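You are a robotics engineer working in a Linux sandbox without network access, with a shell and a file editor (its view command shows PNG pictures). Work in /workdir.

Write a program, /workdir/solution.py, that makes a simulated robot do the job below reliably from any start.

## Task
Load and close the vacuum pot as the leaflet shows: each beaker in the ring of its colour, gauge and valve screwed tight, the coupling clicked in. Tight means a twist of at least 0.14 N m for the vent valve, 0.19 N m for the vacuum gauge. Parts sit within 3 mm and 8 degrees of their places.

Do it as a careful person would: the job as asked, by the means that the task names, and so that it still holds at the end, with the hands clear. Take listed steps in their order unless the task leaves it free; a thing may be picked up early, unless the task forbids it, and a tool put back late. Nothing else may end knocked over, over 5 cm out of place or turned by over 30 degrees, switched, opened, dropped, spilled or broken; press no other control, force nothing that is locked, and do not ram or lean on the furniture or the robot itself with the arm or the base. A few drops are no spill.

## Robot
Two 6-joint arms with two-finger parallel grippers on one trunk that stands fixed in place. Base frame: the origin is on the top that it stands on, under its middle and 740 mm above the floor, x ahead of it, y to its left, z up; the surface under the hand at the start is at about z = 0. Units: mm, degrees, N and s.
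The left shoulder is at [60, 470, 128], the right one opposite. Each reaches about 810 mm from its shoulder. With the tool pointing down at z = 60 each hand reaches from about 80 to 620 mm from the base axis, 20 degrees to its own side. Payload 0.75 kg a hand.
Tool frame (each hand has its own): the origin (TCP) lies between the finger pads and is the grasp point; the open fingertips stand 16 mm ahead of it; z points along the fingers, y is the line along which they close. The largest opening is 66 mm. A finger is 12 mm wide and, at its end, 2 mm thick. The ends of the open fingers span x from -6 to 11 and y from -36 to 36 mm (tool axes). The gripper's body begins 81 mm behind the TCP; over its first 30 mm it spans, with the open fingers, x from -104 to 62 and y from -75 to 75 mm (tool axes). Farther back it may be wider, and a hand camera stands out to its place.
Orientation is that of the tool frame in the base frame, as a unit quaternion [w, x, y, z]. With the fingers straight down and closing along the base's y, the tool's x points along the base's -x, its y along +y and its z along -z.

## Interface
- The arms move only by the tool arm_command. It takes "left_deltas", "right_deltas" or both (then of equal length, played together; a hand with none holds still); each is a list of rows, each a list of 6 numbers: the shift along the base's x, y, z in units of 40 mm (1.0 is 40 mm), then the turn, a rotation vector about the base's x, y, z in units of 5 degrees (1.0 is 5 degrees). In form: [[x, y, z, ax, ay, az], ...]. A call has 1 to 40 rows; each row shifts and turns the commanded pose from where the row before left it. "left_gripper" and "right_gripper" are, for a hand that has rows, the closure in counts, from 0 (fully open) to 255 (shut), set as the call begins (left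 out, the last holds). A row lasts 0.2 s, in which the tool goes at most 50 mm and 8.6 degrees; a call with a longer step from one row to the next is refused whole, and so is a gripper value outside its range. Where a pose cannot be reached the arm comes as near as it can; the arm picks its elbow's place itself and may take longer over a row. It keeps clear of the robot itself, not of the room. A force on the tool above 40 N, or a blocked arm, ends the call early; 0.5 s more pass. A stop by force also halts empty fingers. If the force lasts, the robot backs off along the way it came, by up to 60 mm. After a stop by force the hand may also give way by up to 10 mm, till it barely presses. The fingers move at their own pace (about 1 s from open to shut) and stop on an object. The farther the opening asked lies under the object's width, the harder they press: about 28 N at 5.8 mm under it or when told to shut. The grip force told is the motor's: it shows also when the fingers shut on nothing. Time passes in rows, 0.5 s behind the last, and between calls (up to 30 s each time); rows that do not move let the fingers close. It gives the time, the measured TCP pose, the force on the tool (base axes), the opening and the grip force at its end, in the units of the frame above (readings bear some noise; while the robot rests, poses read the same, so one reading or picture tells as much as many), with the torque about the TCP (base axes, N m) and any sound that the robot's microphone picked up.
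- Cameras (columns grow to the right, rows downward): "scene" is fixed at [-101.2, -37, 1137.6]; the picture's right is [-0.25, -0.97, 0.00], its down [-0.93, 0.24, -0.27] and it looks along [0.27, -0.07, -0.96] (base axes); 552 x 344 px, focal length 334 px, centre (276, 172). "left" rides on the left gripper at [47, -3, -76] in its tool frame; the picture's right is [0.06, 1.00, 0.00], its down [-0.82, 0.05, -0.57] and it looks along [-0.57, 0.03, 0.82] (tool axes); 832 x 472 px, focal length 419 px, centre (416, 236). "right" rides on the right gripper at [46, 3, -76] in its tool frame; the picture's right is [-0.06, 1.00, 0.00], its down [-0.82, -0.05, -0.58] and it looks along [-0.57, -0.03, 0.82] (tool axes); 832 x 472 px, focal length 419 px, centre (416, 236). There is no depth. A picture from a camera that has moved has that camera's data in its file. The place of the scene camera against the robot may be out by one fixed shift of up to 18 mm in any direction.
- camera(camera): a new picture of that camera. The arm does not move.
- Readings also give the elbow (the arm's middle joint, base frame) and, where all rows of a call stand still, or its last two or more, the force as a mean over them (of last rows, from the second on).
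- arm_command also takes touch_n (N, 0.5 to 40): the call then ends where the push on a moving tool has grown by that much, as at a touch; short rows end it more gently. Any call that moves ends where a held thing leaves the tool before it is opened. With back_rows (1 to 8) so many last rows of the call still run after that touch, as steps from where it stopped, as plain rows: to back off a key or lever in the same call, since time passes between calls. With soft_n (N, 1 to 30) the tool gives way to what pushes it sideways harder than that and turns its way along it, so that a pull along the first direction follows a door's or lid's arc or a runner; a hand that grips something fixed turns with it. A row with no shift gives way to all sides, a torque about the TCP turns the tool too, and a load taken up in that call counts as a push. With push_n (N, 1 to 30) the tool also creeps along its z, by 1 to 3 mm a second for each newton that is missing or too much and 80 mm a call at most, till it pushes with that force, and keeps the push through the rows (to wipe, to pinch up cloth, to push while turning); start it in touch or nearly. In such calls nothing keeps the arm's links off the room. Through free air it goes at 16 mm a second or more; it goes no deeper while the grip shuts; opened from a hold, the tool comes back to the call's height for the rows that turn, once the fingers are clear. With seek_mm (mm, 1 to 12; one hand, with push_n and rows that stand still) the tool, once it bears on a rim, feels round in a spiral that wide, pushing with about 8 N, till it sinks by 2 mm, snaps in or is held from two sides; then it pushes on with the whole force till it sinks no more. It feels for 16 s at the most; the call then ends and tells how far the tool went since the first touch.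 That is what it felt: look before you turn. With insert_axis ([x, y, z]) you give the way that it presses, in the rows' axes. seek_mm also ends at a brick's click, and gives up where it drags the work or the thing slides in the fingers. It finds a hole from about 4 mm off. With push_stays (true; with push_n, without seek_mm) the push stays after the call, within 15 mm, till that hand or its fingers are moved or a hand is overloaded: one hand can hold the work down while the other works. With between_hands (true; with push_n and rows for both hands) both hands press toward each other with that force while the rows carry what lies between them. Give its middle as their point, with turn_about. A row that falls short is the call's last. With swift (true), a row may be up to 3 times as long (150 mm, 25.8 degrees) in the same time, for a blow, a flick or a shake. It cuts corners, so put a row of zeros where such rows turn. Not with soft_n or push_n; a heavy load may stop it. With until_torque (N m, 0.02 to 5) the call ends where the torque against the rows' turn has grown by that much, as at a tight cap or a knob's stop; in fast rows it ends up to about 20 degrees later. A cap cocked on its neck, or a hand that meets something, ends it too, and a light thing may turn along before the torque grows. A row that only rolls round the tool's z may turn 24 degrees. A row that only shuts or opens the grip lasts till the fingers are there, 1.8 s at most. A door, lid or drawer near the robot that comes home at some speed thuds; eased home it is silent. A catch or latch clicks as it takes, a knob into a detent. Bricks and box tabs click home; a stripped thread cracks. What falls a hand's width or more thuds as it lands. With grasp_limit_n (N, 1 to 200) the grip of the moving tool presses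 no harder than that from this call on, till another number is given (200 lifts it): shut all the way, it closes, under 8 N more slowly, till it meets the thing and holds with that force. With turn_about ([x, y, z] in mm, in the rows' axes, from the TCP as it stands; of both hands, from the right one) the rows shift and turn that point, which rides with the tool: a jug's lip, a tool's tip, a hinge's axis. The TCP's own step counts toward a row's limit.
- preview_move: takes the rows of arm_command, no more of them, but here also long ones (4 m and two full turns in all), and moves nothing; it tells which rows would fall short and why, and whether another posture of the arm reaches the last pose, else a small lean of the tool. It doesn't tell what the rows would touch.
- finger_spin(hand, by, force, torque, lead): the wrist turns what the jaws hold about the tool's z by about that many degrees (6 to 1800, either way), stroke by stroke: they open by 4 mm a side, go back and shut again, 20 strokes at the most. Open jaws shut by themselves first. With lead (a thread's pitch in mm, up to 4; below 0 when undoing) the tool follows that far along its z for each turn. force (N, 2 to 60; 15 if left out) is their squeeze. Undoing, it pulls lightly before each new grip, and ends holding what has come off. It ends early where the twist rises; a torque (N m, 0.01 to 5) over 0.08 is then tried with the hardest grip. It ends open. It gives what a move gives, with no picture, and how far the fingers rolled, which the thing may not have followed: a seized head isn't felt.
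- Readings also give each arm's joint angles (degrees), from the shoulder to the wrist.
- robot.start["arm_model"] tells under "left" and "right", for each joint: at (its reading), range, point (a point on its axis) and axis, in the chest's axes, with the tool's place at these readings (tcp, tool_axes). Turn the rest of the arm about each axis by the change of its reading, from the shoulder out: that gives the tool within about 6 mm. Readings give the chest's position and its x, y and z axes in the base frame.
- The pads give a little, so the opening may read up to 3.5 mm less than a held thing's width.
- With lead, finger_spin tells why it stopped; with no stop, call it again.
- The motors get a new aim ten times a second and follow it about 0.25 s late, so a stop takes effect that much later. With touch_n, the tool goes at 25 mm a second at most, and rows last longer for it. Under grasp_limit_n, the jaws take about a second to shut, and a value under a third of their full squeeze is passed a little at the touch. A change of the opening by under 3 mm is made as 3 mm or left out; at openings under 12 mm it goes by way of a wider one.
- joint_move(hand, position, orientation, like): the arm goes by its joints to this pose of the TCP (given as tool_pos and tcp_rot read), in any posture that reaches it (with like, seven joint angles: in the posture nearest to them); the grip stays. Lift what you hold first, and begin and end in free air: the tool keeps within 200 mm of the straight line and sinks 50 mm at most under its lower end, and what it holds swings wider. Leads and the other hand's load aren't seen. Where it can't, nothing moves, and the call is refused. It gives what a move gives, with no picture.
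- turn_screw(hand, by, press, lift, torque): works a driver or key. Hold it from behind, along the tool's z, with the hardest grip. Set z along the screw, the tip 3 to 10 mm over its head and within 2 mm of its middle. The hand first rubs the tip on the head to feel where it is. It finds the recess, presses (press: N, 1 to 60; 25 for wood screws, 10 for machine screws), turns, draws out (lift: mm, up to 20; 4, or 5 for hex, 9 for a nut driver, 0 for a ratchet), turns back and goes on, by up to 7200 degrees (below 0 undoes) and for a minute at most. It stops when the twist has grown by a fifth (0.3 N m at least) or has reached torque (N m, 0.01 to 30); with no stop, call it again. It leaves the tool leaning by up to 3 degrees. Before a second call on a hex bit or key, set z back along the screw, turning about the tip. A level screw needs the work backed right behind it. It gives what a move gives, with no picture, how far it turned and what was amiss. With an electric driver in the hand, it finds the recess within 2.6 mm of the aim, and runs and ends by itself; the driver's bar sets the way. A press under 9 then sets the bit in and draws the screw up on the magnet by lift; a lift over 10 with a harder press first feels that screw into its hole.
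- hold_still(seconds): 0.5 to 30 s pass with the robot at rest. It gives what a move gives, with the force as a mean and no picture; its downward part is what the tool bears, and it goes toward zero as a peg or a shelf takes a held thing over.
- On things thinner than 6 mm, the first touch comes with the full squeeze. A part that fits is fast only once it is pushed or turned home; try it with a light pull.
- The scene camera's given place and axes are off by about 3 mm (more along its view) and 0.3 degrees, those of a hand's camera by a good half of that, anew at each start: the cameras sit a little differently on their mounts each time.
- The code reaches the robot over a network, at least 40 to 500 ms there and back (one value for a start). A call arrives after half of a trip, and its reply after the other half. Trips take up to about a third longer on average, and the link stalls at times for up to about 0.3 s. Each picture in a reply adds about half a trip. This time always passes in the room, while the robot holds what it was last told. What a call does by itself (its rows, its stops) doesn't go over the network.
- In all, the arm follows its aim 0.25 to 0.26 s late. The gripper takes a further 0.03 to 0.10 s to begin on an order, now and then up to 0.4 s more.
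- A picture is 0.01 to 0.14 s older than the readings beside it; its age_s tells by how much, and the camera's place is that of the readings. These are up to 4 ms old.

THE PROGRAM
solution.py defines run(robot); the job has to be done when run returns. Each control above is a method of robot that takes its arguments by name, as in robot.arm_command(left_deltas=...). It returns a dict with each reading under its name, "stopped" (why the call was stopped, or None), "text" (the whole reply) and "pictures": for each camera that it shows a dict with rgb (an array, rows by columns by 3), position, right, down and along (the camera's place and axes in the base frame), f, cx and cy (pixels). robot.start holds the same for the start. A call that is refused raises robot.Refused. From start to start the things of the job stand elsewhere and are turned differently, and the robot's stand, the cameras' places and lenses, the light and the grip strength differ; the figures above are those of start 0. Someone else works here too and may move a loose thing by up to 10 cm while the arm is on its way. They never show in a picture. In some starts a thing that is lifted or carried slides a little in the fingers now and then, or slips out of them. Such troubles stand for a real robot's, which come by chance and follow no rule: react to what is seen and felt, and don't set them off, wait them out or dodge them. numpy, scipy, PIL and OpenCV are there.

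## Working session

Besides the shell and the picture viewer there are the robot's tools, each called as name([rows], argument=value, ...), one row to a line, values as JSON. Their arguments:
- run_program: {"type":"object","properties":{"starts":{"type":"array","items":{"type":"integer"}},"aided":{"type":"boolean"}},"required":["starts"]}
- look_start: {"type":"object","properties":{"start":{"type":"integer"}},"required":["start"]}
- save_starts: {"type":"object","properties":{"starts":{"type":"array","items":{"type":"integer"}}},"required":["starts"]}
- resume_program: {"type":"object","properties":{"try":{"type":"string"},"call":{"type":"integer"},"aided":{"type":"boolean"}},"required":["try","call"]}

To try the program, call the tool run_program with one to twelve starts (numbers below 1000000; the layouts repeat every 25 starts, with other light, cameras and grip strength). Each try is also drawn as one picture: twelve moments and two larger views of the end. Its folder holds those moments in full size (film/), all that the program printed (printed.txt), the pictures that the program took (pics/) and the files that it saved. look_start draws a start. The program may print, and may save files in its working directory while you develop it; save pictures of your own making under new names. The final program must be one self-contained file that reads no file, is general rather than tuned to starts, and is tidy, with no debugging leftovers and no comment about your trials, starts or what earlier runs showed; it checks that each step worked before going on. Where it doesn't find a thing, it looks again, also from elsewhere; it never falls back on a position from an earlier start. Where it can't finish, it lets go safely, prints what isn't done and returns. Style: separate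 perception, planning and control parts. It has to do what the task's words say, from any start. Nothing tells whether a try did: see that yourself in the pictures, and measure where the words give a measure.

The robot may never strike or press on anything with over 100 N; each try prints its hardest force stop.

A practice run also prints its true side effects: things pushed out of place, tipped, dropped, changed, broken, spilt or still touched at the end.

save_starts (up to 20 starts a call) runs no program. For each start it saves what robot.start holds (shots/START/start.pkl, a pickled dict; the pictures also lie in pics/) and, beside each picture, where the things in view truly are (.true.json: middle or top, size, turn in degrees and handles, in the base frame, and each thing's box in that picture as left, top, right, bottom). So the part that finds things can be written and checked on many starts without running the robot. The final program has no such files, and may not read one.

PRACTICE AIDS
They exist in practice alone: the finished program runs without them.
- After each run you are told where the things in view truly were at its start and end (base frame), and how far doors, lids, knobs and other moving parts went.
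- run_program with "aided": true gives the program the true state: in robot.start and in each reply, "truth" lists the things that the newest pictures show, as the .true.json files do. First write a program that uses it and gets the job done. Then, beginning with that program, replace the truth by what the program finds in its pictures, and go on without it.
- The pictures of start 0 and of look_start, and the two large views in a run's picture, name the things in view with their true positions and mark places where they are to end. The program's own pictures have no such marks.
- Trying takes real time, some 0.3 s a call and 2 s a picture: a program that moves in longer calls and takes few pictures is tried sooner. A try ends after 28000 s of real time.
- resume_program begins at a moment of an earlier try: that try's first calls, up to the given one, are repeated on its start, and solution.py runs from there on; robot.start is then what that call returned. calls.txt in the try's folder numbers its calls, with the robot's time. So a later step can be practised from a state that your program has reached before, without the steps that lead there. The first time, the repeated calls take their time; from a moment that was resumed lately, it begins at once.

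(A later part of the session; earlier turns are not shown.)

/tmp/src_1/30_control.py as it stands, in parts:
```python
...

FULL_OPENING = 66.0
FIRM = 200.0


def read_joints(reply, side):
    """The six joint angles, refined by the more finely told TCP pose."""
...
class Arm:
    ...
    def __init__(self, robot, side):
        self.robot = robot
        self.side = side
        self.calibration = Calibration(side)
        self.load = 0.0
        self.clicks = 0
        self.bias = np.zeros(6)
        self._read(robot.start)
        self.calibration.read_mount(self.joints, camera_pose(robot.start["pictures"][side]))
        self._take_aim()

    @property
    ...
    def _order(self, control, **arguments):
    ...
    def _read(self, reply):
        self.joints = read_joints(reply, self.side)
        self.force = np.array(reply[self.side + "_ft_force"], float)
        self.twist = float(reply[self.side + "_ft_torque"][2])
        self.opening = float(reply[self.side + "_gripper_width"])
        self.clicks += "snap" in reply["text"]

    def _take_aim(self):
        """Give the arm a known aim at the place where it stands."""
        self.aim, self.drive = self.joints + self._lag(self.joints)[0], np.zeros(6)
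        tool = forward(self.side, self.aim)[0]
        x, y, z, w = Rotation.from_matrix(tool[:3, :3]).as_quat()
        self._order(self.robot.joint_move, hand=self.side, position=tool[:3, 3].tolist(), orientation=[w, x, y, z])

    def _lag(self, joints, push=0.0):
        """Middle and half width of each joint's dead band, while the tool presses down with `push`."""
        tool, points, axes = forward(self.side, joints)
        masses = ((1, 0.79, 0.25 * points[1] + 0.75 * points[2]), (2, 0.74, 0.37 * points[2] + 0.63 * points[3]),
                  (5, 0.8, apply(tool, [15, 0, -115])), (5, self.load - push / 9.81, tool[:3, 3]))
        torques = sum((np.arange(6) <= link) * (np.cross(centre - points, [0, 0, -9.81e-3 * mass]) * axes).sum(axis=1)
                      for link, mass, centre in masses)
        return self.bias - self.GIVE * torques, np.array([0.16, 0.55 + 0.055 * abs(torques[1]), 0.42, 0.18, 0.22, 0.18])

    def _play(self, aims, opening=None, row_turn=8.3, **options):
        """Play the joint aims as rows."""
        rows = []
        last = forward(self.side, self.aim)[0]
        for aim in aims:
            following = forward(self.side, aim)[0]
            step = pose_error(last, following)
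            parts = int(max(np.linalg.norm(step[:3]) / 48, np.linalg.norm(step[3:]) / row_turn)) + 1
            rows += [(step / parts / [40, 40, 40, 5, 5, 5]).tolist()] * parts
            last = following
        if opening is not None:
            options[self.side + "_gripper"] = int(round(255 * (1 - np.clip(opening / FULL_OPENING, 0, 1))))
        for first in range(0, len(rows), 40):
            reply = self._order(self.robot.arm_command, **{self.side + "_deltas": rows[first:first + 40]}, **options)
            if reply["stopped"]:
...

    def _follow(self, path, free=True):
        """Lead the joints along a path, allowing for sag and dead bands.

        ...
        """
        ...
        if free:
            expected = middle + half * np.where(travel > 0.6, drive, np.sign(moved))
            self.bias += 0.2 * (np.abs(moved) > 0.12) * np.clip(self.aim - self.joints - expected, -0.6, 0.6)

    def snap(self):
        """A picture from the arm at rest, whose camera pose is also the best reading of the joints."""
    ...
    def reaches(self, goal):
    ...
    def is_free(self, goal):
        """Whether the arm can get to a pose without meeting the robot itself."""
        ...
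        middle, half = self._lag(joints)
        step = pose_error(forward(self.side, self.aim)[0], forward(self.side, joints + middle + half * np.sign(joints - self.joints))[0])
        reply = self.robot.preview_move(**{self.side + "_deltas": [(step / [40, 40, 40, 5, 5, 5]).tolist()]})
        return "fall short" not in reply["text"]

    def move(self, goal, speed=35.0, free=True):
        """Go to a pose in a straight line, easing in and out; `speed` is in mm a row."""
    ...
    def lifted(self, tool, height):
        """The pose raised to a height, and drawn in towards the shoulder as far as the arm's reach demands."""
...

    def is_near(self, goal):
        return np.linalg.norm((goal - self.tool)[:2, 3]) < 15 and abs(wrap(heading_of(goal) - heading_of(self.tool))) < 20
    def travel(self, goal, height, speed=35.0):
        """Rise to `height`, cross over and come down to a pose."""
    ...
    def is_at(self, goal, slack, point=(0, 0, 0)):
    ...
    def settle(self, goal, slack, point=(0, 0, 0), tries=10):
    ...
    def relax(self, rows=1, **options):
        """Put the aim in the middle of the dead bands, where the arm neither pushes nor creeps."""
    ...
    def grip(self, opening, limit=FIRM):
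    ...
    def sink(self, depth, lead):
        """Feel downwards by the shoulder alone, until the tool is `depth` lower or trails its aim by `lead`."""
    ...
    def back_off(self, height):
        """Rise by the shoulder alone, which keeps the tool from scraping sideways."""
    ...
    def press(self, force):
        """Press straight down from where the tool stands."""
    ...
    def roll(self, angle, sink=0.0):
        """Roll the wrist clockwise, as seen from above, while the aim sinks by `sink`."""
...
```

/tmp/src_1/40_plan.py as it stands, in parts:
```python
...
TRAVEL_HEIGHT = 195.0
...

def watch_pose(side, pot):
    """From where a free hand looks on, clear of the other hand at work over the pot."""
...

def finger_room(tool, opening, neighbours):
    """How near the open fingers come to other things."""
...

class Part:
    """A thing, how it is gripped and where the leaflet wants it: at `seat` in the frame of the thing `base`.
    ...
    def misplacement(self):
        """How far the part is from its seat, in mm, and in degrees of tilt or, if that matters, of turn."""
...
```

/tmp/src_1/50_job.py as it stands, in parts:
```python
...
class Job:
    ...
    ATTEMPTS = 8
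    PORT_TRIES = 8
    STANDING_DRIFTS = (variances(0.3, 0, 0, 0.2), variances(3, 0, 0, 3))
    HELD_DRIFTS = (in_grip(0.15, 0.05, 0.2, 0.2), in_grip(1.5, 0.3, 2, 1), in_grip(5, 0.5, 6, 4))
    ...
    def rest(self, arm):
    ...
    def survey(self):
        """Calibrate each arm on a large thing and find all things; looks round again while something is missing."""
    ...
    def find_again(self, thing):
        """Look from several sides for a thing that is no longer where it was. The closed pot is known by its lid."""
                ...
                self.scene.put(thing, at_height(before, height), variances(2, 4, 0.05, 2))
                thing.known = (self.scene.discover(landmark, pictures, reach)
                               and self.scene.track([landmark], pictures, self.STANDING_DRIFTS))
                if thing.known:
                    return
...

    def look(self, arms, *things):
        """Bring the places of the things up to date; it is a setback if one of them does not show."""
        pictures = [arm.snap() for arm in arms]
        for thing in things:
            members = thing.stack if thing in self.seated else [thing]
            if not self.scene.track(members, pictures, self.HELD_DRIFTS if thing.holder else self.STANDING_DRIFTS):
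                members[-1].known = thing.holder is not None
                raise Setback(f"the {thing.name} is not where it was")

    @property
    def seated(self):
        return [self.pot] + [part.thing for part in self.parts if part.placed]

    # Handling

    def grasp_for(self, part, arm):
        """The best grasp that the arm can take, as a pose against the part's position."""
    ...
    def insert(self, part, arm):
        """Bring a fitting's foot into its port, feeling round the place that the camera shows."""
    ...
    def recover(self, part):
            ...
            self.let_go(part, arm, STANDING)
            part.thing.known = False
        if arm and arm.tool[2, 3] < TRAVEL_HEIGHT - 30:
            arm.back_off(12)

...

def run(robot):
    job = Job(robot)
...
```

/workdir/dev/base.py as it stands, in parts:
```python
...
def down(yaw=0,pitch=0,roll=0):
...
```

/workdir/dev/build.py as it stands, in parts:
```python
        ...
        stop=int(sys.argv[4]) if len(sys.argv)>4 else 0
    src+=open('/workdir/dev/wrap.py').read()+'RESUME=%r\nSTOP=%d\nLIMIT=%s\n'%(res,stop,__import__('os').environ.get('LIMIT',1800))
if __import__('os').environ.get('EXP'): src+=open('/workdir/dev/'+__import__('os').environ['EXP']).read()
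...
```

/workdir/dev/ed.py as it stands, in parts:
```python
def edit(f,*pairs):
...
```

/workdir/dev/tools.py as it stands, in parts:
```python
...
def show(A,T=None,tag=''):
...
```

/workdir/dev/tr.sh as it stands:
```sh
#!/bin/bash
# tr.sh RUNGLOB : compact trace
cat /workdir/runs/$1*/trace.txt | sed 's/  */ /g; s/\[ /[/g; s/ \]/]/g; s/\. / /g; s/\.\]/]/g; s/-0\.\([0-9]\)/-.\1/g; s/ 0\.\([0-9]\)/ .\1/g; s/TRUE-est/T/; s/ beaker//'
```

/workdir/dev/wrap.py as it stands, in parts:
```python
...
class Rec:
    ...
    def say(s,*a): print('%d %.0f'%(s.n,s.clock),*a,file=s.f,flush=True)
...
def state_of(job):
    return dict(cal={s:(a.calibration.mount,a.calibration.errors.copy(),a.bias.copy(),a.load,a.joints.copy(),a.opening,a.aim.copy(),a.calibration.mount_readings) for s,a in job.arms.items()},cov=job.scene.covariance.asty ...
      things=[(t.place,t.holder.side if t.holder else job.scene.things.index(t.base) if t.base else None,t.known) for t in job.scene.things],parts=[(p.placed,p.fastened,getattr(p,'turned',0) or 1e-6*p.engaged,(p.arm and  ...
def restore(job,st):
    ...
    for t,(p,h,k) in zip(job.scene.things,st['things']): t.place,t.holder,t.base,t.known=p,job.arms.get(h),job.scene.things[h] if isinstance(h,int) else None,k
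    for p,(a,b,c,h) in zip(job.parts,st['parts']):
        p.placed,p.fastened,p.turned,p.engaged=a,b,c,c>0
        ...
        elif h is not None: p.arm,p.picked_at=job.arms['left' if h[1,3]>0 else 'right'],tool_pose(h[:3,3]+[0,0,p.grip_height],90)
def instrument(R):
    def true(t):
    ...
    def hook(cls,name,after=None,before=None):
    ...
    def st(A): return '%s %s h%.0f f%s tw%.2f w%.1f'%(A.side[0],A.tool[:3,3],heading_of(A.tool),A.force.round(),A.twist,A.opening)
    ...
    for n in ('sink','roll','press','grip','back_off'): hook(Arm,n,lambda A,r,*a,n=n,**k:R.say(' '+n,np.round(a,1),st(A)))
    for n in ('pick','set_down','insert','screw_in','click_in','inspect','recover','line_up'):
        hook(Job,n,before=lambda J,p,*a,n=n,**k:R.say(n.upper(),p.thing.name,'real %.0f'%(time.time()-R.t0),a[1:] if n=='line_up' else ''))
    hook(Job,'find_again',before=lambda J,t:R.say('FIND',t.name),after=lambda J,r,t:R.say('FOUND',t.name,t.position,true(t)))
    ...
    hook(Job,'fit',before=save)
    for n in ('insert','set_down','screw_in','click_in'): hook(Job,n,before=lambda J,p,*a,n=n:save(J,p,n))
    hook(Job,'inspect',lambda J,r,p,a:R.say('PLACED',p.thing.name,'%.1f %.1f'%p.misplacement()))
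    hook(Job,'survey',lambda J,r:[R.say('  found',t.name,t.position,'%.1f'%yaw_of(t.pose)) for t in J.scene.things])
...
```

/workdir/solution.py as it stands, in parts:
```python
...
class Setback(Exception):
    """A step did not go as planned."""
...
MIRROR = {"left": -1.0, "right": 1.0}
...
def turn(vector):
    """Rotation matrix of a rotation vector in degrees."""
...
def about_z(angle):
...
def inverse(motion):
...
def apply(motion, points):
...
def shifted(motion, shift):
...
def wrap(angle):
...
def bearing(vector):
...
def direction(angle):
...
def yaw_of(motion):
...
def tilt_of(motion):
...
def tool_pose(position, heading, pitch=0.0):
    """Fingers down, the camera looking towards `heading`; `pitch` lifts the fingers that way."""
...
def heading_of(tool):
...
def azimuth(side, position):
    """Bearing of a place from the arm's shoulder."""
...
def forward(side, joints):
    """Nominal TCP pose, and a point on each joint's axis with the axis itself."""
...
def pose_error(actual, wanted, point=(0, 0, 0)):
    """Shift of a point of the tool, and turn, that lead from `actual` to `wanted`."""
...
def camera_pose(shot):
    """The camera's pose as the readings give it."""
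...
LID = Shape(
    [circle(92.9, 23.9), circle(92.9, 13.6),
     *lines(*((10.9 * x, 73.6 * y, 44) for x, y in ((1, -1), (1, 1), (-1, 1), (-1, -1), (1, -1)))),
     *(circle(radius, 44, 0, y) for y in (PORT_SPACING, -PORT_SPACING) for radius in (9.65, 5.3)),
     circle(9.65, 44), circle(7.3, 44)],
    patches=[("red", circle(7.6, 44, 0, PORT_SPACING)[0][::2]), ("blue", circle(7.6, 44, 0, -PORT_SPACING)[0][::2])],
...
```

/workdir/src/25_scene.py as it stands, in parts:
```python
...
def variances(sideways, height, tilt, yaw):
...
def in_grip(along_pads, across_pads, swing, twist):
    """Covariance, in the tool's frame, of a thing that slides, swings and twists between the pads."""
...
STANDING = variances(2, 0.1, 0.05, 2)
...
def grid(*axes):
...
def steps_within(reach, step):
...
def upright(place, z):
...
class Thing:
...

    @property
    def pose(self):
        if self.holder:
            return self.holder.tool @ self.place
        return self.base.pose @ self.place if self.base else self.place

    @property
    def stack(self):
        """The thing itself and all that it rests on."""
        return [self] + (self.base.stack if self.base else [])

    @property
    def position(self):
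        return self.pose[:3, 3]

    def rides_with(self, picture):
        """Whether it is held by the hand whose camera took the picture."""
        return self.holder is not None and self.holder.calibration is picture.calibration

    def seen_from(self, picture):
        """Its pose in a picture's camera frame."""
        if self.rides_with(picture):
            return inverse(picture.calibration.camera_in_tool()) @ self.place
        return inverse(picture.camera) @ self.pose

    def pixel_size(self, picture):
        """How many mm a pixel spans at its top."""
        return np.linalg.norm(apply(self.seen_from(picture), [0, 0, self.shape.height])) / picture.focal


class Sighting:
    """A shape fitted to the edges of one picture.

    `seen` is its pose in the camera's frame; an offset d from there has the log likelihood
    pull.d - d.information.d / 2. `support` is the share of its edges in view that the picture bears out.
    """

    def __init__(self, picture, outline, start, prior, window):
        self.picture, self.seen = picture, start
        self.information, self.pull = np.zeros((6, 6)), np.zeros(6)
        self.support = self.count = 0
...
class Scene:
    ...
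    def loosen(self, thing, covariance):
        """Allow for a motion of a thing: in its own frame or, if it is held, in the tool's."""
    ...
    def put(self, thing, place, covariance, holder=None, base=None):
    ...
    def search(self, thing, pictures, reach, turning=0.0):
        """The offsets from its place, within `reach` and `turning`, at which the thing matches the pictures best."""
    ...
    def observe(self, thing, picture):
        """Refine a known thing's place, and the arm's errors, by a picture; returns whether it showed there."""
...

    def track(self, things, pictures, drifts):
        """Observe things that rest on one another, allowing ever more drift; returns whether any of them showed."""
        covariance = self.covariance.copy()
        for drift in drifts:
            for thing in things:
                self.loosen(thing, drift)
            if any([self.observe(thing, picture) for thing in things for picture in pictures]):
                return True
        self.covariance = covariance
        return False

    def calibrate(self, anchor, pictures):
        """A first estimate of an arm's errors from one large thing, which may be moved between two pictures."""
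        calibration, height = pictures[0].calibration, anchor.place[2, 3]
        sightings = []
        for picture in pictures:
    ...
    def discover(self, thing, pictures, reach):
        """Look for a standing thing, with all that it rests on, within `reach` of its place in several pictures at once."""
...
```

```bash
cd /workdir && dev/tr.sh 044_start121 | awk '$1>=850 && $1<=892' | cut -c1-130;  dev/tr.sh 044_start121 | awk '$1>=925 && $1<=962' | grep -v obs | cut -c1-130
```

```text
851 989 settle r [184 -73.4 144.9] h83 f[4 11 1] tw-.02 w16.5 e [-.1 0 -.1 -.4 0 .1]
858 995 sink [4.3 3] r [183.9 -73 141.2] h83 f[-2 -7 4] tw-.01 w16.5
860 996 obs hose coupling H r #860 sup .78 n67 s-0 [183.4 -77.1 108.9] tilt 1.1 T [-3.4 -4.4 -.9] y0 t1 z108
860 996 CHECKPOINT 860 click_in hose coupling
860 996 CLICK_IN hose coupling real 940 
861 997 press [8] r [183.7 -73 141.2] h83 f[-0 2 8] tw-.04 w16.5
862 998 press [10] r [183.7 -73.1 140.7] h83 f[-0 0 7] tw-.08 w16.5
863 999 press [12] r [183.7 -72.9 140] h83 f[0 -1 10] tw0.01 w16.5
865 1000 obs hose coupling H r #865 sup .75 n67 s0 [183.5 -77 107.8] tilt 1.2 T [-3.5 -4.6 -.8] y0 t1 z107
865 1000 SETBACK the hose coupling sticks in the mouth of its port
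865 1000 RECOVER hose coupling real 948 
867 1002 back_off [12] r [183.3 -73.4 151.9] h83 f[3 8 -2] tw0.01 w16.5
867 1002 CHECKPOINT 867 insert hose coupling
867 1002 INSERT hose coupling real 952 
867 1002 LINE_UP hose coupling real 952 (14.0, 82.50429696325293, 7.0, array([0., 0., 0]))
869 1003 obs hose coupling H r #869 sup .76 n67 s-0 [183.4 -76.8 119.4] tilt .6 T [-3.2 -4 -.4] y0 t1 z119
869 1003 obs lid r #869 sup .56 n186 s10 [186.5 -17 68.3] tilt .1 T [-3.4 -4 -.3] y-0 t0 z68
869 1003 obs pot r #869 sup .71 n152 s1 [187.1 -15.9 .1] tilt .0 T [-4.1 -4.1 -.1] y0 t0 z0
874 1008 sink [3.1 3] r [183.7 -73.4 146.6] h83 f[-2 -12 -3] tw-.01 w16.5
874 1008 settle r [183.7 -73.4 146.6] h83 f[-2 -12 -3] tw-.01 w16.5 e [-.2 0 0 -.6 -.2 .2]
882 1014 sink [5.9 3] r [183.7 -72.9 141.5] h83 f[-1 -6 3] tw0.01 w16.5
884 1015 obs hose coupling H r #884 sup .76 n67 s1 [183.6 -77 109] tilt 1.2 T [-3.6 -4.6 -0] y0 t1 z109
884 1015 CHECKPOINT 884 click_in hose coupling
884 1015 CLICK_IN hose coupling real 979 
885 1017 press [8] r [183.4 -72.8 141.1] h83 f[-0 -1 6] tw0.01 w16.5
886 1018 press [10] r [183.5 -72.8 140.8] h83 f[1 2 9] tw0.02 w16.5
887 1019 press [12] r [183.8 -72.8 140.2] h83 f[2 4 11] tw-.03 w16.5
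889 1020 obs hose coupling H r #889 sup .78 n67 s-1 [183.3 -77.1 107.6] tilt 1.3 T [-3.3 -4.5 -1] y0 t1 z107
889 1020 SETBACK the hose coupling sticks in the mouth of its port
889 1020 RECOVER hose coupling real 987 
891 1022 back_off [12] r [183.3 -73.4 151.7] h83 f[3 10 -1] tw0.02 w16.5
891 1022 CHECKPOINT 891 insert hose coupling
891 1022 INSERT hose coupling real 991 
891 1022 LINE_UP hose coupling real 991 (14.0, 82.52010289842833, 7.0, array([0., 0., 0]))
931 1054 sink [4.7 3] r [183.5 -72.7 140.5] h83 f[-4 -14 1] tw0.02 w16.5
933 1055 CHECKPOINT 933 click_in hose coupling
933 1055 CLICK_IN hose coupling real 1054 
934 1057 press [8] r [183.6 -72.7 140] h83 f[1 4 12] tw0.00 w16.5
935 1058 press [10] r [183.6 -72.9 138.2] h82 f[1 3 10] tw-.02 w16.5
936 1059 press [12] r [183.6 -72.8 136.5] h83 f[1 4 11] tw-.02 w16.5
939 1061 press [14] r [183.7 -72.8 135.5] h83 f[3 9 19] tw0.03 w16.5
940 1062 press [17] r [183.8 -72.5 135.2] h83 f[0 3 18] tw-.01 w16.5
941 1063 press [20] r [183.7 -71.8 134.6] h83 f[2 5 24] tw0.02 w16.5
942 1064 grip [25] r [183.7 -71.8 131.6] h82 f[-0 0 -3] tw0.00 w25.5
944 1068 move r [182.4 -76.1 155.4] h73 f[2 11 1] tw0.03 w25.5 e [-1 .8 -.9]
948 1071 settle r [183 -76.5 155.6] h73 f[0 -3 -3] tw0.03 w25.5 e [-.4 .4 -.7 -.2 -.1 .2]
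949 1072 grip [0 200] r [183 -76.5 155.6] h73 f[2 4 1] tw0.01 w8.6
950 1073 press [10] r [183 -76.4 155.5] h73 f[2 9 16] tw0.02 w8.6
951 1074 press [14] r [183.3 -75.8 155.2] h73 f[2 6 16] tw-.01 w8.6
952 1075 press [18] r [183.3 -75.8 154.9] h73 f[3 9 22] tw-.02 w8.6
953 1076 press [22] r [183.3 -75.8 154.8] h73 f[1 3 20] tw0.00 w8.6
954 1077 press [24] r [183.3 -75.8 154.6] h73 f[-1 -1 19] tw0.03 w8.6
955 1078 press [26] r [183.1 -75.8 154.6] h73 f[-0 -0 22] tw0.02 w8.6
956 1079 press [28] r [183.2 -75.6 153.9] h73 f[-1 -5 20] tw0.03 w8.6
957 1080 reply arm_command ['heard: snap'] None
957 1080 press [30] r [183.2 -75.7 150.4] h73 f[1 3 24] tw-.03 w8.6
958 1082 grip [25] r [183.3 -76.3 146.4] h73 f[-1 -5 -6] tw-.01 w25.5
958 1082 INSPECT hose coupling real 1101 
959 1083 move r [183 -76.8 165.3] h73 f[-0 -2 -8] tw0.03 w25.5 e [-.3 -.4 -.5]
960 1084 grip [66] r [183.2 -76 166] h73 f[3 8 3] tw-.01 w65.6
961 1084 PLACED hose coupling .4 .0
962 1085 move r [182.9 -76.3 193.7] h73 f[0 -2 -8] tw-.03 w65.6 e [-.1 -.2 -1.3]
```

```bash
cd /workdir && python - <<'E'
import sys; sys.path.insert(0,'/workdir/dev')
from ed import edit
edit('src/30_control.py',
'''FULL_OPENING = 66.0
FIRM = 200.0
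''','''FULL_OPENING = 66.0
FIRM = 200.0
ROW_UNITS = np.array([40, 40, 40, 5, 5, 5])
ROW_GRAIN = np.array([0.1, 0.1, 0.1, 0.01, 0.01, 0.01])
''',
'''camera_pose(robot.start["pictures"][side]))
        self._take_aim()
''','''camera_pose(robot.start["pictures"][side]))
        self.take_aim()
''',
('    def _take_aim(self):','    def _lag('),
'''    def take_aim(self):
        """Give the arm a known aim at the place where it stands."""
        self.aim, self.drive = self.joints + self._lag(self.joints)[0], np.zeros(6)
        tool = forward(self.side, self.aim)[0]
        self.command = pose(tool[:3, 3].round(1), tool[:3, :3])
        x, y, z, w = Rotation.from_matrix(tool[:3, :3]).as_quat()
        with contextlib.suppress(Setback):
            self._order(self.robot.joint_move, hand=self.side, position=self.command[:3, 3].tolist(),
                        orientation=[w, x, y, z], like=np.insert(self.aim, 2, 0).tolist())

''',
('    def _play(self','    def _follow('),
'''    def _rows(self, aims, row_turn):
        """Rows that lead the commanded pose through the joint aims, without their rounding adding up."""
        for aim in aims:
            goal = forward(self.side, aim)[0]
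            step = pose_error(self.command, goal)
            count = int(max(np.linalg.norm(step[:3]) / 48, np.linalg.norm(step[3:]) / row_turn)) + 1
            for left in range(count, 0, -1):
                step = np.round(pose_error(self.command, goal) / left / ROW_GRAIN) * ROW_GRAIN
                self.command = pose(self.command[:3, 3] + step[:3], turn(step[3:]) @ self.command[:3, :3])
                yield (step / ROW_UNITS).tolist()

    def _play(self, aims, opening=None, row_turn=8.3, **options):
        """Play the joint aims; whatever cuts them short leaves the arm's own aim unknown."""
        rows = list(self._rows(aims, row_turn))
        if opening is not None:
            options[self.side + "_gripper"] = int(round(255 * (1 - np.clip(opening / FULL_OPENING, 0, 1))))
        try:
            for first in range(0, len(rows), 40):
                options[self.side + "_deltas"] = rows[first:first + 40]
                reply = self._order(self.robot.arm_command, **options)
                if reply["stopped"] or "out of reach" in reply["text"]:
                    raise Setback(f"the {self.side} arm was stopped: {reply['stopped'] or 'out of reach'}")
        except Setback:
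            self.take_aim()
            raise
        self.aim = np.array(aims[-1])

''',
'self.bias += 0.2 * ','self.bias += 0.12 * ',
'''        step = pose_error(forward(self.side, self.aim)[0], forward(self.side, joints + middle + half * np.sign(joints - self.joints))[0])
        reply = self.robot.preview_move(**{self.side + "_deltas": [(step / [40, 40, 40, 5, 5, 5]).tolist()]})
''','''        aim = joints + middle + half * np.sign(joints - self.joints)
        step = pose_error(self.command, forward(self.side, aim)[0])
        reply = self.robot.preview_move(**{self.side + "_deltas": [(step / ROW_UNITS).tolist()]})
''')
edit('src/25_scene.py',
('    def track(self','    def calibrate('),
'''    def track(self, things, pictures, drifts):
        """Observe a thing and what it rests on, allowing ever more drift until it shows; returns whether any did."""
        missing = list(things)
        for drift in drifts:
            covariance, sought = self.covariance.copy(), missing
            for thing in sought:
                self.loosen(thing, drift)
            missing = [thing for thing in sought if not any([self.observe(thing, picture) for picture in pictures])]
            if missing == sought:
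                self.covariance = covariance
            if things[0] not in missing:
                break
        return len(missing) < len(things)

''')
edit('src/40_plan.py',
('def watch_pose','def finger_room'),
'''def watch_pose(side, place):
    """From where a free hand looks on, clear of the other hand at work over a place."""
    return tool_pose([place[0] - 15, place[1] - 220 * MIRROR[side], 145], 86 * MIRROR[side], 30)


''',
('class Part:',None),
'''class SeatSearch:
    """Where to try a part next: `aim` is an offset (x, y, turn) from where the cameras show its seat.

    `play` is how far off the part still enters; an axis that is given none is not searched.
    """

    def __init__(self, play):
        self.scale = np.array([1 / size if size else 0 for size in play])
        self.spots = grid(*(size * steps_within(3.3, 0.28) if size else 0 for size in play))
        self.chances = np.exp(-1.5 * np.linalg.norm(self.spots * self.scale, axis=1))
        self.aim = np.zeros(3)
        self.swerves = [np.zeros(3)]

    def _near(self, offset):
        return np.linalg.norm((self.spots - offset) * self.scale, axis=1) < 1

    def missed(self, landing):
        """Go on to the likeliest spot that is left, less what the arm tends to swerve on its way down."""
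        self.swerves.append((landing - self.aim) * (self.scale > 0))
        self.chances[self._near(landing)] *= 0.2
        best = max(self.spots, key=lambda spot: self.chances[self._near(spot)].sum())
        self.aim = best - np.mean(self.swerves, axis=0)


class Part:
    """A thing, how it is gripped and where the leaflet wants it: at `seat` in the frame of the thing `base`.

    The TCP grips `grip_height` over the part's foot, where the part is `width` wide. On its way down the
    part is lined up at `clearance` over the seat; at `depth` over it the foot passes a narrow mouth, and
    from there it goes `free_depth` deep without force. The part is `engaged` once it stays there by itself,
    `fastened` once it is tight or has clicked, and `placed` once it has been seen to sit right.
    """

    grip_height = width = opening = weight = 0.0
    release_opening = None
    grip_force = FIRM
    clearance = depth = foot_radius = 0.0
    free_depth = 5.0
    play = (1.0, 1.0, 0.0)
    watched = False
    slack = last_slack = (0.7, 2.0, 0.7, 8.0)
    unsteady = in_grip(0.8, 0.8, 1.5, 2.0)
    sagging = in_grip(1.2, 0.2, 1.5, 0.5)

    def __init__(self, thing, base, seat):
        self.thing, self.base, self.seat = thing, base, pose(seat)
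        self.arm = self.heading = self.picked_at = self.released_at = None
        self.search = SeatSearch(self.play)
        self.engaged = self.fastened = self.placed = False

    def target(self, lift=0.0):
        return shifted(self.base.pose @ self.seat, [0, 0, lift])

    def deviation(self):
        """Its shift against its seat, its tilt and, if that matters, its turn."""
        offset = inverse(self.target()) @ self.thing.pose
        return offset[:3, 3], tilt_of(offset), yaw_of(offset) * self.thing.shape.keyed

    def insertion(self):
        """How far the middle of its foot is past the mouth."""
        return self.depth - self.deviation()[0][2]

    def has_entered(self):
        """Whether its foot is past the mouth all round."""
        return self.insertion() - self.foot_radius * np.radians(self.deviation()[1]) > 2.2

    def is_seated(self, tolerance=2.8):
        shift, tilt, yaw = self.deviation()
        return self.has_entered() and np.linalg.norm(shift) < tolerance and np.hypot(tilt, yaw) < 6.5

    def grip_point(self):
        return apply(self.thing.pose, [0, 0, self.grip_height])

    def grasps(self, neighbours):
        """Tool poses for gripping the part, the best first."""
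        side = self.arm.side
        tools = [tool_pose(self.grip_point(), azimuth(side, self.thing.position) + turned * MIRROR[side])
                 for turned in (0, -20, 20, -40, 40, -60, 60, -80, 80)]
        return sorted(tools, key=lambda tool: -min(finger_room(tool, self.opening, neighbours), 15))

    def seat_azimuth(self):
        return azimuth(self.arm.side, self.target()[:3, 3])

    def headings(self):
        """Headings for the hand that puts a round part down, the best first."""
        return [self.seat_azimuth()]

    def holding_pose(self, lift, drop=0.0):
        """The tool pose from which sinking by `drop` brings the held part to `lift` over its seat."""
        x, y, yaw = self.search.aim
        place = self.target(lift) @ pose([x, y, 0], about_z(yaw))
        if not self.thing.shape.keyed:
            place = place @ pose([0, 0, 0], about_z(self.heading - heading_of(place @ inverse(self.thing.place))))
        return self.arm.above(place @ inverse(self.thing.place), drop)


class Carrier(Part):
    """Its mouth is the top of the pot's rib."""

    grip_height, width, opening, weight = 46.0, 15.0, 40.0, 0.1
    clearance, depth, foot_radius = 80.0, 37.3, 75.0
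    play = (0.0, 0.0, 1.1)
    watched = True
    slack = last_slack = (0.6, 2.0, 0.8, 0.5)

    def grasps(self, neighbours):
        """The post is gripped so that the hand looks away from its shoulder once the notch is at the rib."""
        heading = self.seat_azimuth() + yaw_of(self.thing.pose) - yaw_of(self.target())
        return [tool_pose(self.grip_point(), heading + turned * MIRROR[self.arm.side])
                for turned in (20, 0, 45, -45, 90, -90)]


class Beaker(Part):
    grip_height, width, opening, release_opening, grip_force, weight = 48.0, 36.5, 54.0, 48.0, 15.0, 0.05
    clearance, depth, foot_radius = 72.0, 12.0, 16.6
    slack, last_slack = (0.8, 2.0, 1.0, 8.0), (0.5, 3.0, 1.5, 8.0)

    def grasps(self, neighbours):
        if np.linalg.norm(self.deviation()[0]) < 30:
            return [tool_pose(self.grip_point(), heading) for heading in self.headings()]
        return super().grasps(neighbours)

    def headings(self):
        """The fingers close across the line to the carrier's post, where they have most room."""
        outward = bearing(self.target()[:3, 3] - self.base.position)
        return sorted((outward, outward + 180), key=lambda heading: abs(wrap(heading - self.seat_azimuth())))


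class Ring(Part):
    grip_height, width, opening, release_opening, weight = 21.0, 8.8, 30.0, 20.0, 0.06
    clearance, depth, foot_radius = 30.0, 5.0, 82.0
    play = (1.5, 1.5, 0.0)
    watched = True
    unsteady = in_grip(1.0, 0.8, 3.0, 4.0)

    def grasps(self, neighbours):
        """By its wall, on the side away from the robot."""
        return [tool_pose(self.grip_point() + 87 * direction(heading - 90 * MIRROR[self.arm.side]), heading)
                for heading in self.headings()]

    def headings(self):
        return [heading * MIRROR[self.arm.side] for heading in (90, 60, 30, 0)]


class Lid(Part):
    grip_height, width, opening, weight = 44.0, 21.9, 44.0, 0.4
    clearance, depth, foot_radius = 30.0, 6.0, 76.0
    play = (2.0, 2.0, 0.0)
    watched = True
    slack = last_slack = (0.7, 2.0, 0.7, 1.0)

    def grasps(self, neighbours):
        return [tool_pose(self.grip_point(), yaw_of(self.thing.pose) + 90 * MIRROR[self.arm.side])]


class Fitting(Part):
    """It goes into a port of the lid."""

    free_depth = 4.0
    play = (0.9, 0.9, 0.0)
    slack, last_slack = (0.8, 2.0, 1.2, 8.0), (0.45, 3.0, 2.2, 12.0)
    unsteady = in_grip(0.4, 0.5, 1.2, 0.1)
    sagging = in_grip(0.2, 0.1, 0.5, 0.1)

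    def __init__(self, thing, lid, port):
        super().__init__(thing, lid, [0, port, LID.height - self.depth])


class Threaded(Fitting):
    """It is screwed in by TURN degrees, in strokes that make use of the wrist's range."""

    PITCH, TURN, STROKE = 1.5, 1440.0, 320.0
    depth = 10.0
    running_force = tight = 0.0

    def __init__(self, thing, lid, port):
        super().__init__(thing, lid, port)
        self.turned, self.twists = 0.0, []

    def has_slid(self):
        """Whether it sits too far off in the fingers to be turned by them."""
        if self.thing.holder is None:
            return False
        return np.linalg.norm(self.grip_point() - self.arm.tool[:3, 3]) > 4 or tilt_of(self.thing.place) > 4

    def tightness(self):
        """The last twists felt, beyond the friction of the first ones, as a multiple of what counts as tight."""
        if len(self.twists) < 2:
            return 0.0
        friction = np.median(self.twists[:5]) if len(self.twists) > 4 else 0.15
        return (np.mean(self.twists[-2:]) - min(friction, 0.15)) / self.tight

    def stroke_start(self):
        """The heading from which the wrist can turn a whole stroke."""
        return self.seat_azimuth() + self.STROKE / 2

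    def regrip_pose(self):
        """Round the fitting as it stands, at the height that its turns so far have brought it to."""
        point = self.target(self.grip_height + self.PITCH * max(self.TURN - self.turned, 0) / 360)[:3, 3]
        return tool_pose([*self.grip_point()[:2], point[2]], self.stroke_start())

    def headings(self):
        """Looking across the lid's bar, the camera sees the ports on both sides of the fingers."""
        return [yaw_of(self.base.pose) + 180, self.stroke_start()]


class Gauge(Threaded):
    grip_height, width, opening, release_opening, weight = 37.0, 44.7, 66.0, 57.0, 0.08
    running_force, tight = 6.0, 0.19


class Valve(Threaded):
    grip_height, width, opening, release_opening, weight = 38.0, 24.5, 44.0, 36.0, 0.04
    running_force, tight = 11.0, 0.14


class Coupling(Fitting):
    """It is carried by its sleeve, and pushed home by fingers that close on its barb and bear on the sleeve."""

    BARB_HEIGHT, BARB_WIDTH = 53.0, 8.5
    grip_height, width, opening, release_opening, weight = 32.5, 16.5, 32.0, 25.0, 0.03
    depth = 14.0

    def regrip_pose(self):
        return tool_pose([*self.target()[:2, 3], self.thing.position[2] + self.BARB_HEIGHT], self.seat_azimuth())

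    def grasps(self, neighbours):
        """Close to the shoulder the hand has to lean outwards and grip with the near edge of its pads."""
        outward = azimuth(self.arm.side, self.thing.position)
        return [tool_pose(self.grip_point() + offset * direction(outward), outward - 10 * MIRROR[self.arm.side], -15)
                for offset in (4, 5.5, 7, 8.5)]

    def headings(self):
        return [self.seat_azimuth() + turned * MIRROR[self.arm.side] for turned in (10, -10)]
''')
edit('src/50_job.py',
'PORT_TRIES = 8','ENTRY_TRIES = 8',
'variances(3, 0, 0, 3))','variances(3, 0, 0, 0.8))',
('    @property\n    def seated','def run(robot)'),
'''    @property
    def seated(self):
        return [self.pot] + [part.thing for part in self.parts if part.engaged and not part.thing.holder]

    # Picking up and letting go

    def grasp_for(self, part):
        """The best grasp that the arm can take, as a pose against the part's position."""
        neighbours = [thing for thing in self.scene.things
                      if thing.known and thing is not part.thing and thing.shape.radius < 30]
        for tool in part.grasps(neighbours):
            if part.arm.is_free(tool):
                return shifted(tool, -part.thing.position)
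        raise Setback(f"the {part.thing.name} is out of reach")

    def pick(self, part):
        """Come down on a part, looking all the way, grip it and lift it."""
        arm, thing = part.arm, part.thing

        def over(height):
            return arm.raised(shifted(grasp, thing.position), height)

        arm.take_aim()
        arm.grip(FULL_OPENING)
        grasp = shifted(part.grasps([])[0], -thing.position)
        arm.travel(over(100), TRAVEL_HEIGHT)
        self.look([arm], thing)
        grasp = self.grasp_for(part)
        arm.move(over(45))
        self.look([arm], thing)
        arm.grip(part.opening)
        arm.settle(over(45), (1.5, 4, 1, 2))
        arm.move(shifted(grasp, thing.position), 15)
        self.look([arm], thing)
        arm.settle(shifted(grasp, thing.position), (0.7, 1.0, 0.8, 2), tries=6)
        self.take(part, part.grip_force)
        arm.load, part.picked_at, part.search = part.weight, arm.tool, SeatSearch(part.play)
        self.scene.loosen(thing, part.sagging)
        arm.move(arm.raised(arm.tool, 30), 8)

    def take(self, part, force, width=None):
        """Close the fingers on a part."""
        arm, width = part.arm, width or part.width
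        for _ in range(3):
            arm.grip(0, force)
            if arm.opening < width + 1.5:
                break
        if abs(arm.opening - width) > 3.5:
            opening = arm.opening
            arm.grip(part.opening)
            raise Setback(f"the fingers stopped at {opening} mm, which is not the {part.thing.name}")
        self.scene.put(part.thing, inverse(arm.tool) @ part.thing.pose, part.unsteady, arm)

    def let_go(self, part, spread):
        """Open the fingers; the part may settle by `spread`, and what it rests on may have been jostled."""
        arm, to_base = part.arm, inverse(part.base.pose)
        arm.load, part.released_at = 0.0, to_base @ arm.tool
        self.scene.put(part.thing, to_base @ part.thing.pose, spread, base=part.base)
        self.scene.loosen(part.base, variances(0.5, 0, 0, 0.4))
        arm.grip(part.release_opening or part.opening)

    # Bringing a part to its seat

    def carrying_height(self, part):
        """The TCP's height at which the held part clears what stands in and on the pot."""
        top = max(thing.position[2] + thing.shape.height for thing in self.seated)
        return top + 22 + (part.arm.tool[2, 3] - part.thing.position[2])

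    def choose_heading(self, part):
        for part.heading in part.headings():
            if part.arm.reaches(part.holding_pose(part.depth + 5)):
                return
        raise Setback(f"the place for the {part.thing.name} is out of reach")

    def line_up(self, part, arms, lift, drop=0.0):
        """Hold the part, as the cameras see it, so that sinking by `drop` brings it to `lift` over its seat."""
        arm, thing = part.arm, part.thing
        if not arm.is_near(part.holding_pose(lift, drop)):
            height = self.carrying_height(part)
            arm.travel(arm.lifted(part.holding_pose(lift, drop), height), height, 25)
            self.look(arms, thing, part.base)
        if not arm.is_at(part.holding_pose(lift, drop), (3, 3, 2, 8), thing.place[:3, 3]):
            arm.move(part.holding_pose(lift, drop), 12)
        for _ in range(6):
            self.look(arms, thing, part.base)
            if arm.is_at(part.holding_pose(lift, drop), np.multiply(part.slack, 1.4), thing.place[:3, 3]):
                return
            arm.settle(part.holding_pose(lift, drop), part.slack, thing.place[:3, 3], tries=16)

    def enter(self, part, arms):
        """Bring a part's foot past the mouth of its seat, feeling round the place that the cameras show."""
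        arm = part.arm
        self.choose_heading(part)
        if part.clearance:
            self.line_up(part, arms, part.clearance)
        for _ in range(self.ENTRY_TRIES):
            self.line_up(part, arms, part.depth, 7.0)
            arm.sink(-4.0 - part.insertion(), 3.0)
            arm.settle(part.holding_pose(part.depth, -part.insertion()), part.last_slack, part.thing.place[:3, 3])
            arm.sink(part.free_depth - part.insertion(), 3.0)
            shift, _, yaw = part.deviation()
            if self.goes_in(part, arms):
                return
            part.search.missed(np.r_[shift[:2], yaw])
            arm.back_off(7.0 + part.insertion())
        raise Setback(f"the {part.thing.name} does not enter its place")

    def goes_in(self, part, arms):
        """Whether a part that has been let down on its mouth has entered; a fitting that rubs gets a light push."""
        if part.insertion() < 1.0:
            return False
        for _ in range(3):
            if isinstance(part, Fitting) and part.insertion() < part.free_depth - 1.0:
                part.arm.press(5.0)
        self.look(arms, part.thing)
        return part.has_entered()

    def set_down(self, part, arms):
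        """Lower a part that has entered the rest of the way, and let it go on its seat."""
        arm, thing = part.arm, part.thing
        if part.depth - part.insertion() > 10:
            arm.move(part.holding_pose(0, 4), 6, free=False)
            self.look(arms, thing)
        if part.depth - part.insertion() > 3:
            arm.settle(part.holding_pose(0, 4), part.slack, thing.place[:3, 3], 4)
        arm.sink(part.depth - part.insertion() + 0.5, 2.5)
        if not part.is_seated(4.0):
            raise Setback(f"the {thing.name} is caught above its seat")
        part.engaged = True
        self.let_go(part, variances(1.0, 1.5, 0.8, 1.0))

    def inspect(self, part, arms):
        """Draw back and see whether the part sits where it should; a loose one that does not is to be picked again."""
        arm, thing = part.arm, part.thing
        released = part.base.pose @ part.released_at
        view = arm.lifted(released, part.target()[2, 3] + part.grip_height + 35)
        if arm.is_near(released):
            arm.move(view, 12)
        else:
            arm.travel(view, TRAVEL_HEIGHT)
        arm.grip(FULL_OPENING)
        self.look(arms, thing)
        if not part.is_seated(4.0 if part.fastened else 2.8):
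            part.engaged = part.fastened
            raise Setback(f"the {thing.name} does not sit right")
        self.scene.put(thing, upright(thing.place, part.seat[2, 3]), variances(0.5, 0.15, 0.05, 0.4), base=part.base)
        part.placed = True

    # Fastening

    def regrip(self, part):
        """Bring the open fingers round a fitting that stands in its port."""
        arm = part.arm
        if not arm.is_at(part.regrip_pose(), (3, 4, 2, 8)):
            arm.grip(part.release_opening)
            arm.travel(part.regrip_pose(), TRAVEL_HEIGHT, 12)
        self.look([arm], part.thing)
        arm.settle(part.regrip_pose(), (0.6, 2.0, 0.8, 8))

    def screw_in(self, part):
        """Turn stroke by stroke until the fitting is tight; one that has slid in the fingers is first gripped anew."""
        for _ in range(12):
            if part.thing.holder is None:
                self.regrip(part)
            if not part.has_slid():
                self.stroke(part)
            part.engaged = True
            self.let_go(part, variances(0.7, 1.0, 0.5, 0.1))
            if part.fastened:
                return
            part.arm.roll(-part.STROKE / 2 - part.arm.rolled)
        raise Setback(f"the {part.thing.name} does not come tight")

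    def stroke(self, part):
        """Run a fitting in with a light grip, which spares the lid, or near its seat tighten it with a firm one."""
        arm = part.arm
        angle = part.STROKE / 2 - arm.rolled
        last = part.turned + angle > part.TURN - 60
        self.take(part, FIRM if last else part.running_force)
        arm.press(4.0)
        if last:
            self.tighten(part)
            return
        arm.roll(angle, part.PITCH * angle / 360)
        if not part.turned:
            self.check_thread(part, angle)
        part.turned += angle

    def check_thread(self, part, angle):
        """The first stroke must have drawn the fitting in; if not, it is undone before the fingers let go."""
        self.scene.loosen(part.thing, part.unsteady)
        self.look([part.arm], part.thing)
        if part.insertion() < part.free_depth - 1.0:
            part.engaged = False
            part.arm.roll(-angle - 10)
            self.take(part, FIRM)
            raise Setback(f"the thread of the {part.thing.name} does not take")

    def tighten(self, part):
        """Turn on in small steps until the twist has grown well over what counts as tight."""
        arm = part.arm
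        free = max(part.TURN - part.turned - 60, 0)
        if free:
            arm.roll(free, part.PITCH * free / 360)
        part.turned += free
        while not part.fastened and arm.rolled < part.STROKE / 2 + 5:
            step = 2.0 if part.tightness() > 0.4 else 4.0
            arm.roll(step, part.PITCH * step / 360)
            part.turned += step
            part.twists.append(arm.twist)
            part.fastened = part.tightness() >= 1.45

    def click_in(self, part):
        """Push the coupling in until it stands firm, take a better hold and push on until it clicks."""
        arm, clicks = part.arm, part.arm.clicks

        def push(forces, depth=np.inf):
            for force in forces:
                if arm.clicks == clicks and part.insertion() < depth:
                    arm.press(force)

        for _ in range(3):
            if not part.engaged:
                push((8, 10, 12, 14, 17, 20), part.depth - 3.5)
                self.look([arm], part.thing)
                part.engaged = part.insertion() > 7.0
        if not part.engaged:
            raise Setback(f"the {part.thing.name} sticks in the mouth of its port")
        if part.thing.holder:
            self.let_go(part, variances(0.7, 1.0, 1.5, 0.1))
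        if arm.clicks == clicks:
            self.regrip(part)
            self.take(part, FIRM, part.BARB_WIDTH)
            push((10, 14, 18, 22, 24, 26, 28, 30, 32, 34, 36))
            self.let_go(part, variances(0.7, 1.5, 1.0, 0.1))
        if arm.clicks == clicks:
            raise Setback(f"the {part.thing.name} does not click")
        part.fastened = True
        self.scene.put(part.thing, part.seat, variances(0.7, 0.4, 1.0, 0.1), base=part.base)

    # The steps

    def attempt(self, part, watched):
        """Go on with a part from where it stands; the other hand's camera looks on if the work is `watched`."""
        for thing in (self.pot, part.thing):
            if not thing.known:
                self.find_again(thing)
        part.arm = part.arm or self.arms["left" if part.thing.position[1] > 0 else "right"]
        arms, other = [part.arm], self.other(part.arm)
        if watched:
            arms.append(other)
            other.grip(FULL_OPENING)
            other.travel(watch_pose(other.side, part.target()[:3, 3]), TRAVEL_HEIGHT)
        else:
            self.rest(other)
        if not part.engaged:
            if part.thing.holder is None:
                self.pick(part)
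            self.enter(part, arms)
        if isinstance(part, Threaded) and not part.fastened:
            self.screw_in(part)
        elif isinstance(part, Coupling) and not part.fastened:
            self.click_in(part)
        elif not part.engaged:
            self.set_down(part, arms)
        self.inspect(part, arms)

    def recover(self, part):
        """After a setback: notice what has left the fingers and get the hand clear."""
        arm = part.arm
        if part.thing.holder and part.engaged:
            self.let_go(part, variances(0.7, 2.5, 1.0, 0.1))
        if part.thing.holder and arm.opening < 4:
            part.thing.known = False
            self.let_go(part, STANDING)
            part.thing.known = False
        if arm and arm.tool[2, 3] < TRAVEL_HEIGHT - 30:
            arm.back_off(12)

    def fit(self, part):
        for setbacks in range(self.ATTEMPTS):
            try:
                return self.attempt(part, part.watched or setbacks >= 3)
            except Setback as setback:
                print(f"Setback: {setback}.")
                with contextlib.suppress(Setback):
                    self.recover(part)
        raise Setback(f"the {part.thing.name} could not be fitted")

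    def put_back(self, part):
        """Set a part that is still in the hand down where it came from, unless it stands in its port."""
        arm = part.arm
        with contextlib.suppress(Setback):
            if not part.engaged:
                above = arm.above(part.picked_at, 8)
                arm.travel(above, self.carrying_height(part), 20)
                arm.settle(above, part.slack)
                arm.sink(10, 3.0)
        self.let_go(part, STANDING)

    def withdraw(self):
        """Leave both hands empty and clear of the work."""
        for part in self.parts:
            with contextlib.suppress(Setback):
                if part.thing.holder:
                    self.put_back(part)
        for arm in sorted(self.arms.values(), key=lambda arm: abs(arm.tool[1, 3]), reverse=True):
            with contextlib.suppress(Setback):
                self.rest(arm)

    def run(self):
        self.survey()
        for part in self.parts:
            self.fit(part)


''',
'''            part.thing.known = False
            self.let_go(part, STANDING)
''','''            self.let_go(part, STANDING)
''')
edit('src/30_control.py',
'''    def is_near(self, goal):''','''    def raised(self, tool, height):
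        return self.lifted(tool, tool[2, 3] + height)

    def is_near(self, goal):''')
edit('dev/wrap.py',
"parts=[(p.placed,p.fastened,getattr(p,'turned',0) or 1e-6*p.engaged,(p.arm and p.arm.side,p.picked_at)) for p in job.parts])",
"parts=[dict({k:getattr(p,k) for k in ('placed','fastened','engaged','turned','heading','picked_at','released_at') if hasattr(p,k)},arm=p.arm and p.arm.side) for p in job.parts])",
("    for p,(a,b,c,h) in zip(job.parts,st['parts']):","def instrument"),
'''    for p,d in zip(job.parts,st['parts']):
        if isinstance(d,tuple): d=dict(placed=d[0],fastened=d[1],turned=d[2],engaged=d[0] or d[2]>0,arm=d[3][0],picked_at=d[3][1])
        p.__dict__.update(d,arm=job.arms.get(d['arm']))
''',
"('pick','set_down','insert','screw_in','click_in','inspect','recover','line_up')","('pick','set_down','enter','screw_in','click_in','inspect','recover','line_up')",
"a[1:] if n=='line_up' else ''","(a[1:],p.search.aim) if n=='line_up' else ''",
"('insert','set_down','screw_in','click_in')","('enter','screw_in','click_in')",
"'%.1f %.1f'%p.misplacement()))","p.deviation()[0],'%.1f %.1f'%p.deviation()[1:]))\n    hook(Job,'goes_in',lambda J,r,p,a:R.say('ENTERED' if r else 'MISSED',p.thing.name,p.deviation()[0],'%.1f %.1f ins %.1f'%(*p.deviation()[1:],p.insertion()),'grip',apply(p.thing.place,[0,0,p.grip_height]),'%.1f'%tilt_of(p.thing.place)))\n    hook(Job,'tighten',lambda J,r,p:R.say('TIGHT',p.thing.name,'%.0f %.2f'%(p.turned,p.tightness()),' '.join('%d'%(100*x) for x in p.twists)))")
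E
cat > dev/sum.sh <<'E'
#!/bin/bash
# sum.sh RUNGLOB : key events
for d in /workdir/runs/$1*; do echo "== $(basename $d)"; /workdir/dev/tr.sh $(basename $d) | grep -E "^[0-9]+ [0-9]+ (${2:-SETBACK|MISSED|FOUND|TIGHT|END})|Error|^  File" | cut -c1-${3:-150}; done
E
chmod +x dev/sum.sh; LIMIT=2500 python dev/build.py dev && python -c "
import ast,sys; ast.parse(open('solution.py').read())" && python -m pyflakes solution.py 2>&1 | head
```

```text
python3.13: No module named pyflakes
```

```bash
cd /workdir && python - <<'E'
import sys; sys.path.insert(0,'/workdir/dev')
from ed import edit
edit('src/30_control.py',
'self.clicks = 0','self.clicked = False',
'self.clicks += "snap" in reply["text"]','self.clicked |= "snap" in reply["text"]')
edit('src/25_scene.py',
'allowing ever more drift until it shows; returns whether any did."""','allowing ever more drift until it shows; returns those that showed."""',
'return len(missing) < len(things)','return [thing for thing in things if thing not in missing]')
edit('src/50_job.py',
'''                thing.known = (self.scene.discover(landmark, pictures, reach)
                               and self.scene.track([landmark], pictures, self.STANDING_DRIFTS))
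''','''                thing.known = (self.scene.discover(landmark, pictures, reach)
                               and landmark in self.scene.track([landmark], pictures, self.STANDING_DRIFTS))
''',
('    def look(self','    @property'),
'''    def look(self, arms, *things):
        """Bring the places of the things up to date and return those that showed.

        It is a setback if a thing does not show, unless it is seated on something that does.
        """
        pictures, shown = [arm.snap() for arm in arms], []
        for thing in things:
            members = thing.stack if thing in self.seated else [thing]
            found = self.scene.track(members, pictures, self.HELD_DRIFTS if thing.holder else self.STANDING_DRIFTS)
            if not found:
                members[-1].known = thing.holder is not None
                raise Setback(f"the {thing.name} is not where it was")
            shown += found
        return shown

''',
'''        self.look(arms, thing)
        if not part.is_seated(4.0 if part.fastened else 2.8):
''','''        thing.known = thing in self.look(arms, thing) or part.fastened
        if not (thing.known and part.is_seated(4.0 if part.fastened else 2.8)):
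''',
'''        arm.load, part.picked_at, part.search = part.weight, arm.tool, SeatSearch(part.play)
''','''        arm.load, arm.clicked = part.weight, False
        part.picked_at, part.search = arm.tool, SeatSearch(part.play)
''',
'''        arm, clicks = part.arm, part.arm.clicks

''','''        arm = part.arm

''',
'if arm.clicks == clicks and part.insertion() < depth:','if not arm.clicked and part.insertion() < depth:',
'part.engaged = part.insertion() > 7.0','part.engaged = arm.clicked or part.insertion() > 7.0',
'''        if arm.clicks == clicks:
            self.regrip''','''        if not arm.clicked:
            self.regrip''',
'''        if arm.clicks == clicks:
            raise''','''        if not arm.clicked:
            raise''',
'''        arm = part.arm
        if part.thing.holder and part.engaged:''','''        arm = part.arm
        if part.thing.holder:
            arm.relax()
        if part.thing.holder and part.engaged:''')
E
LIMIT=2500 python dev/build.py dev
```

```text
(no output)
```

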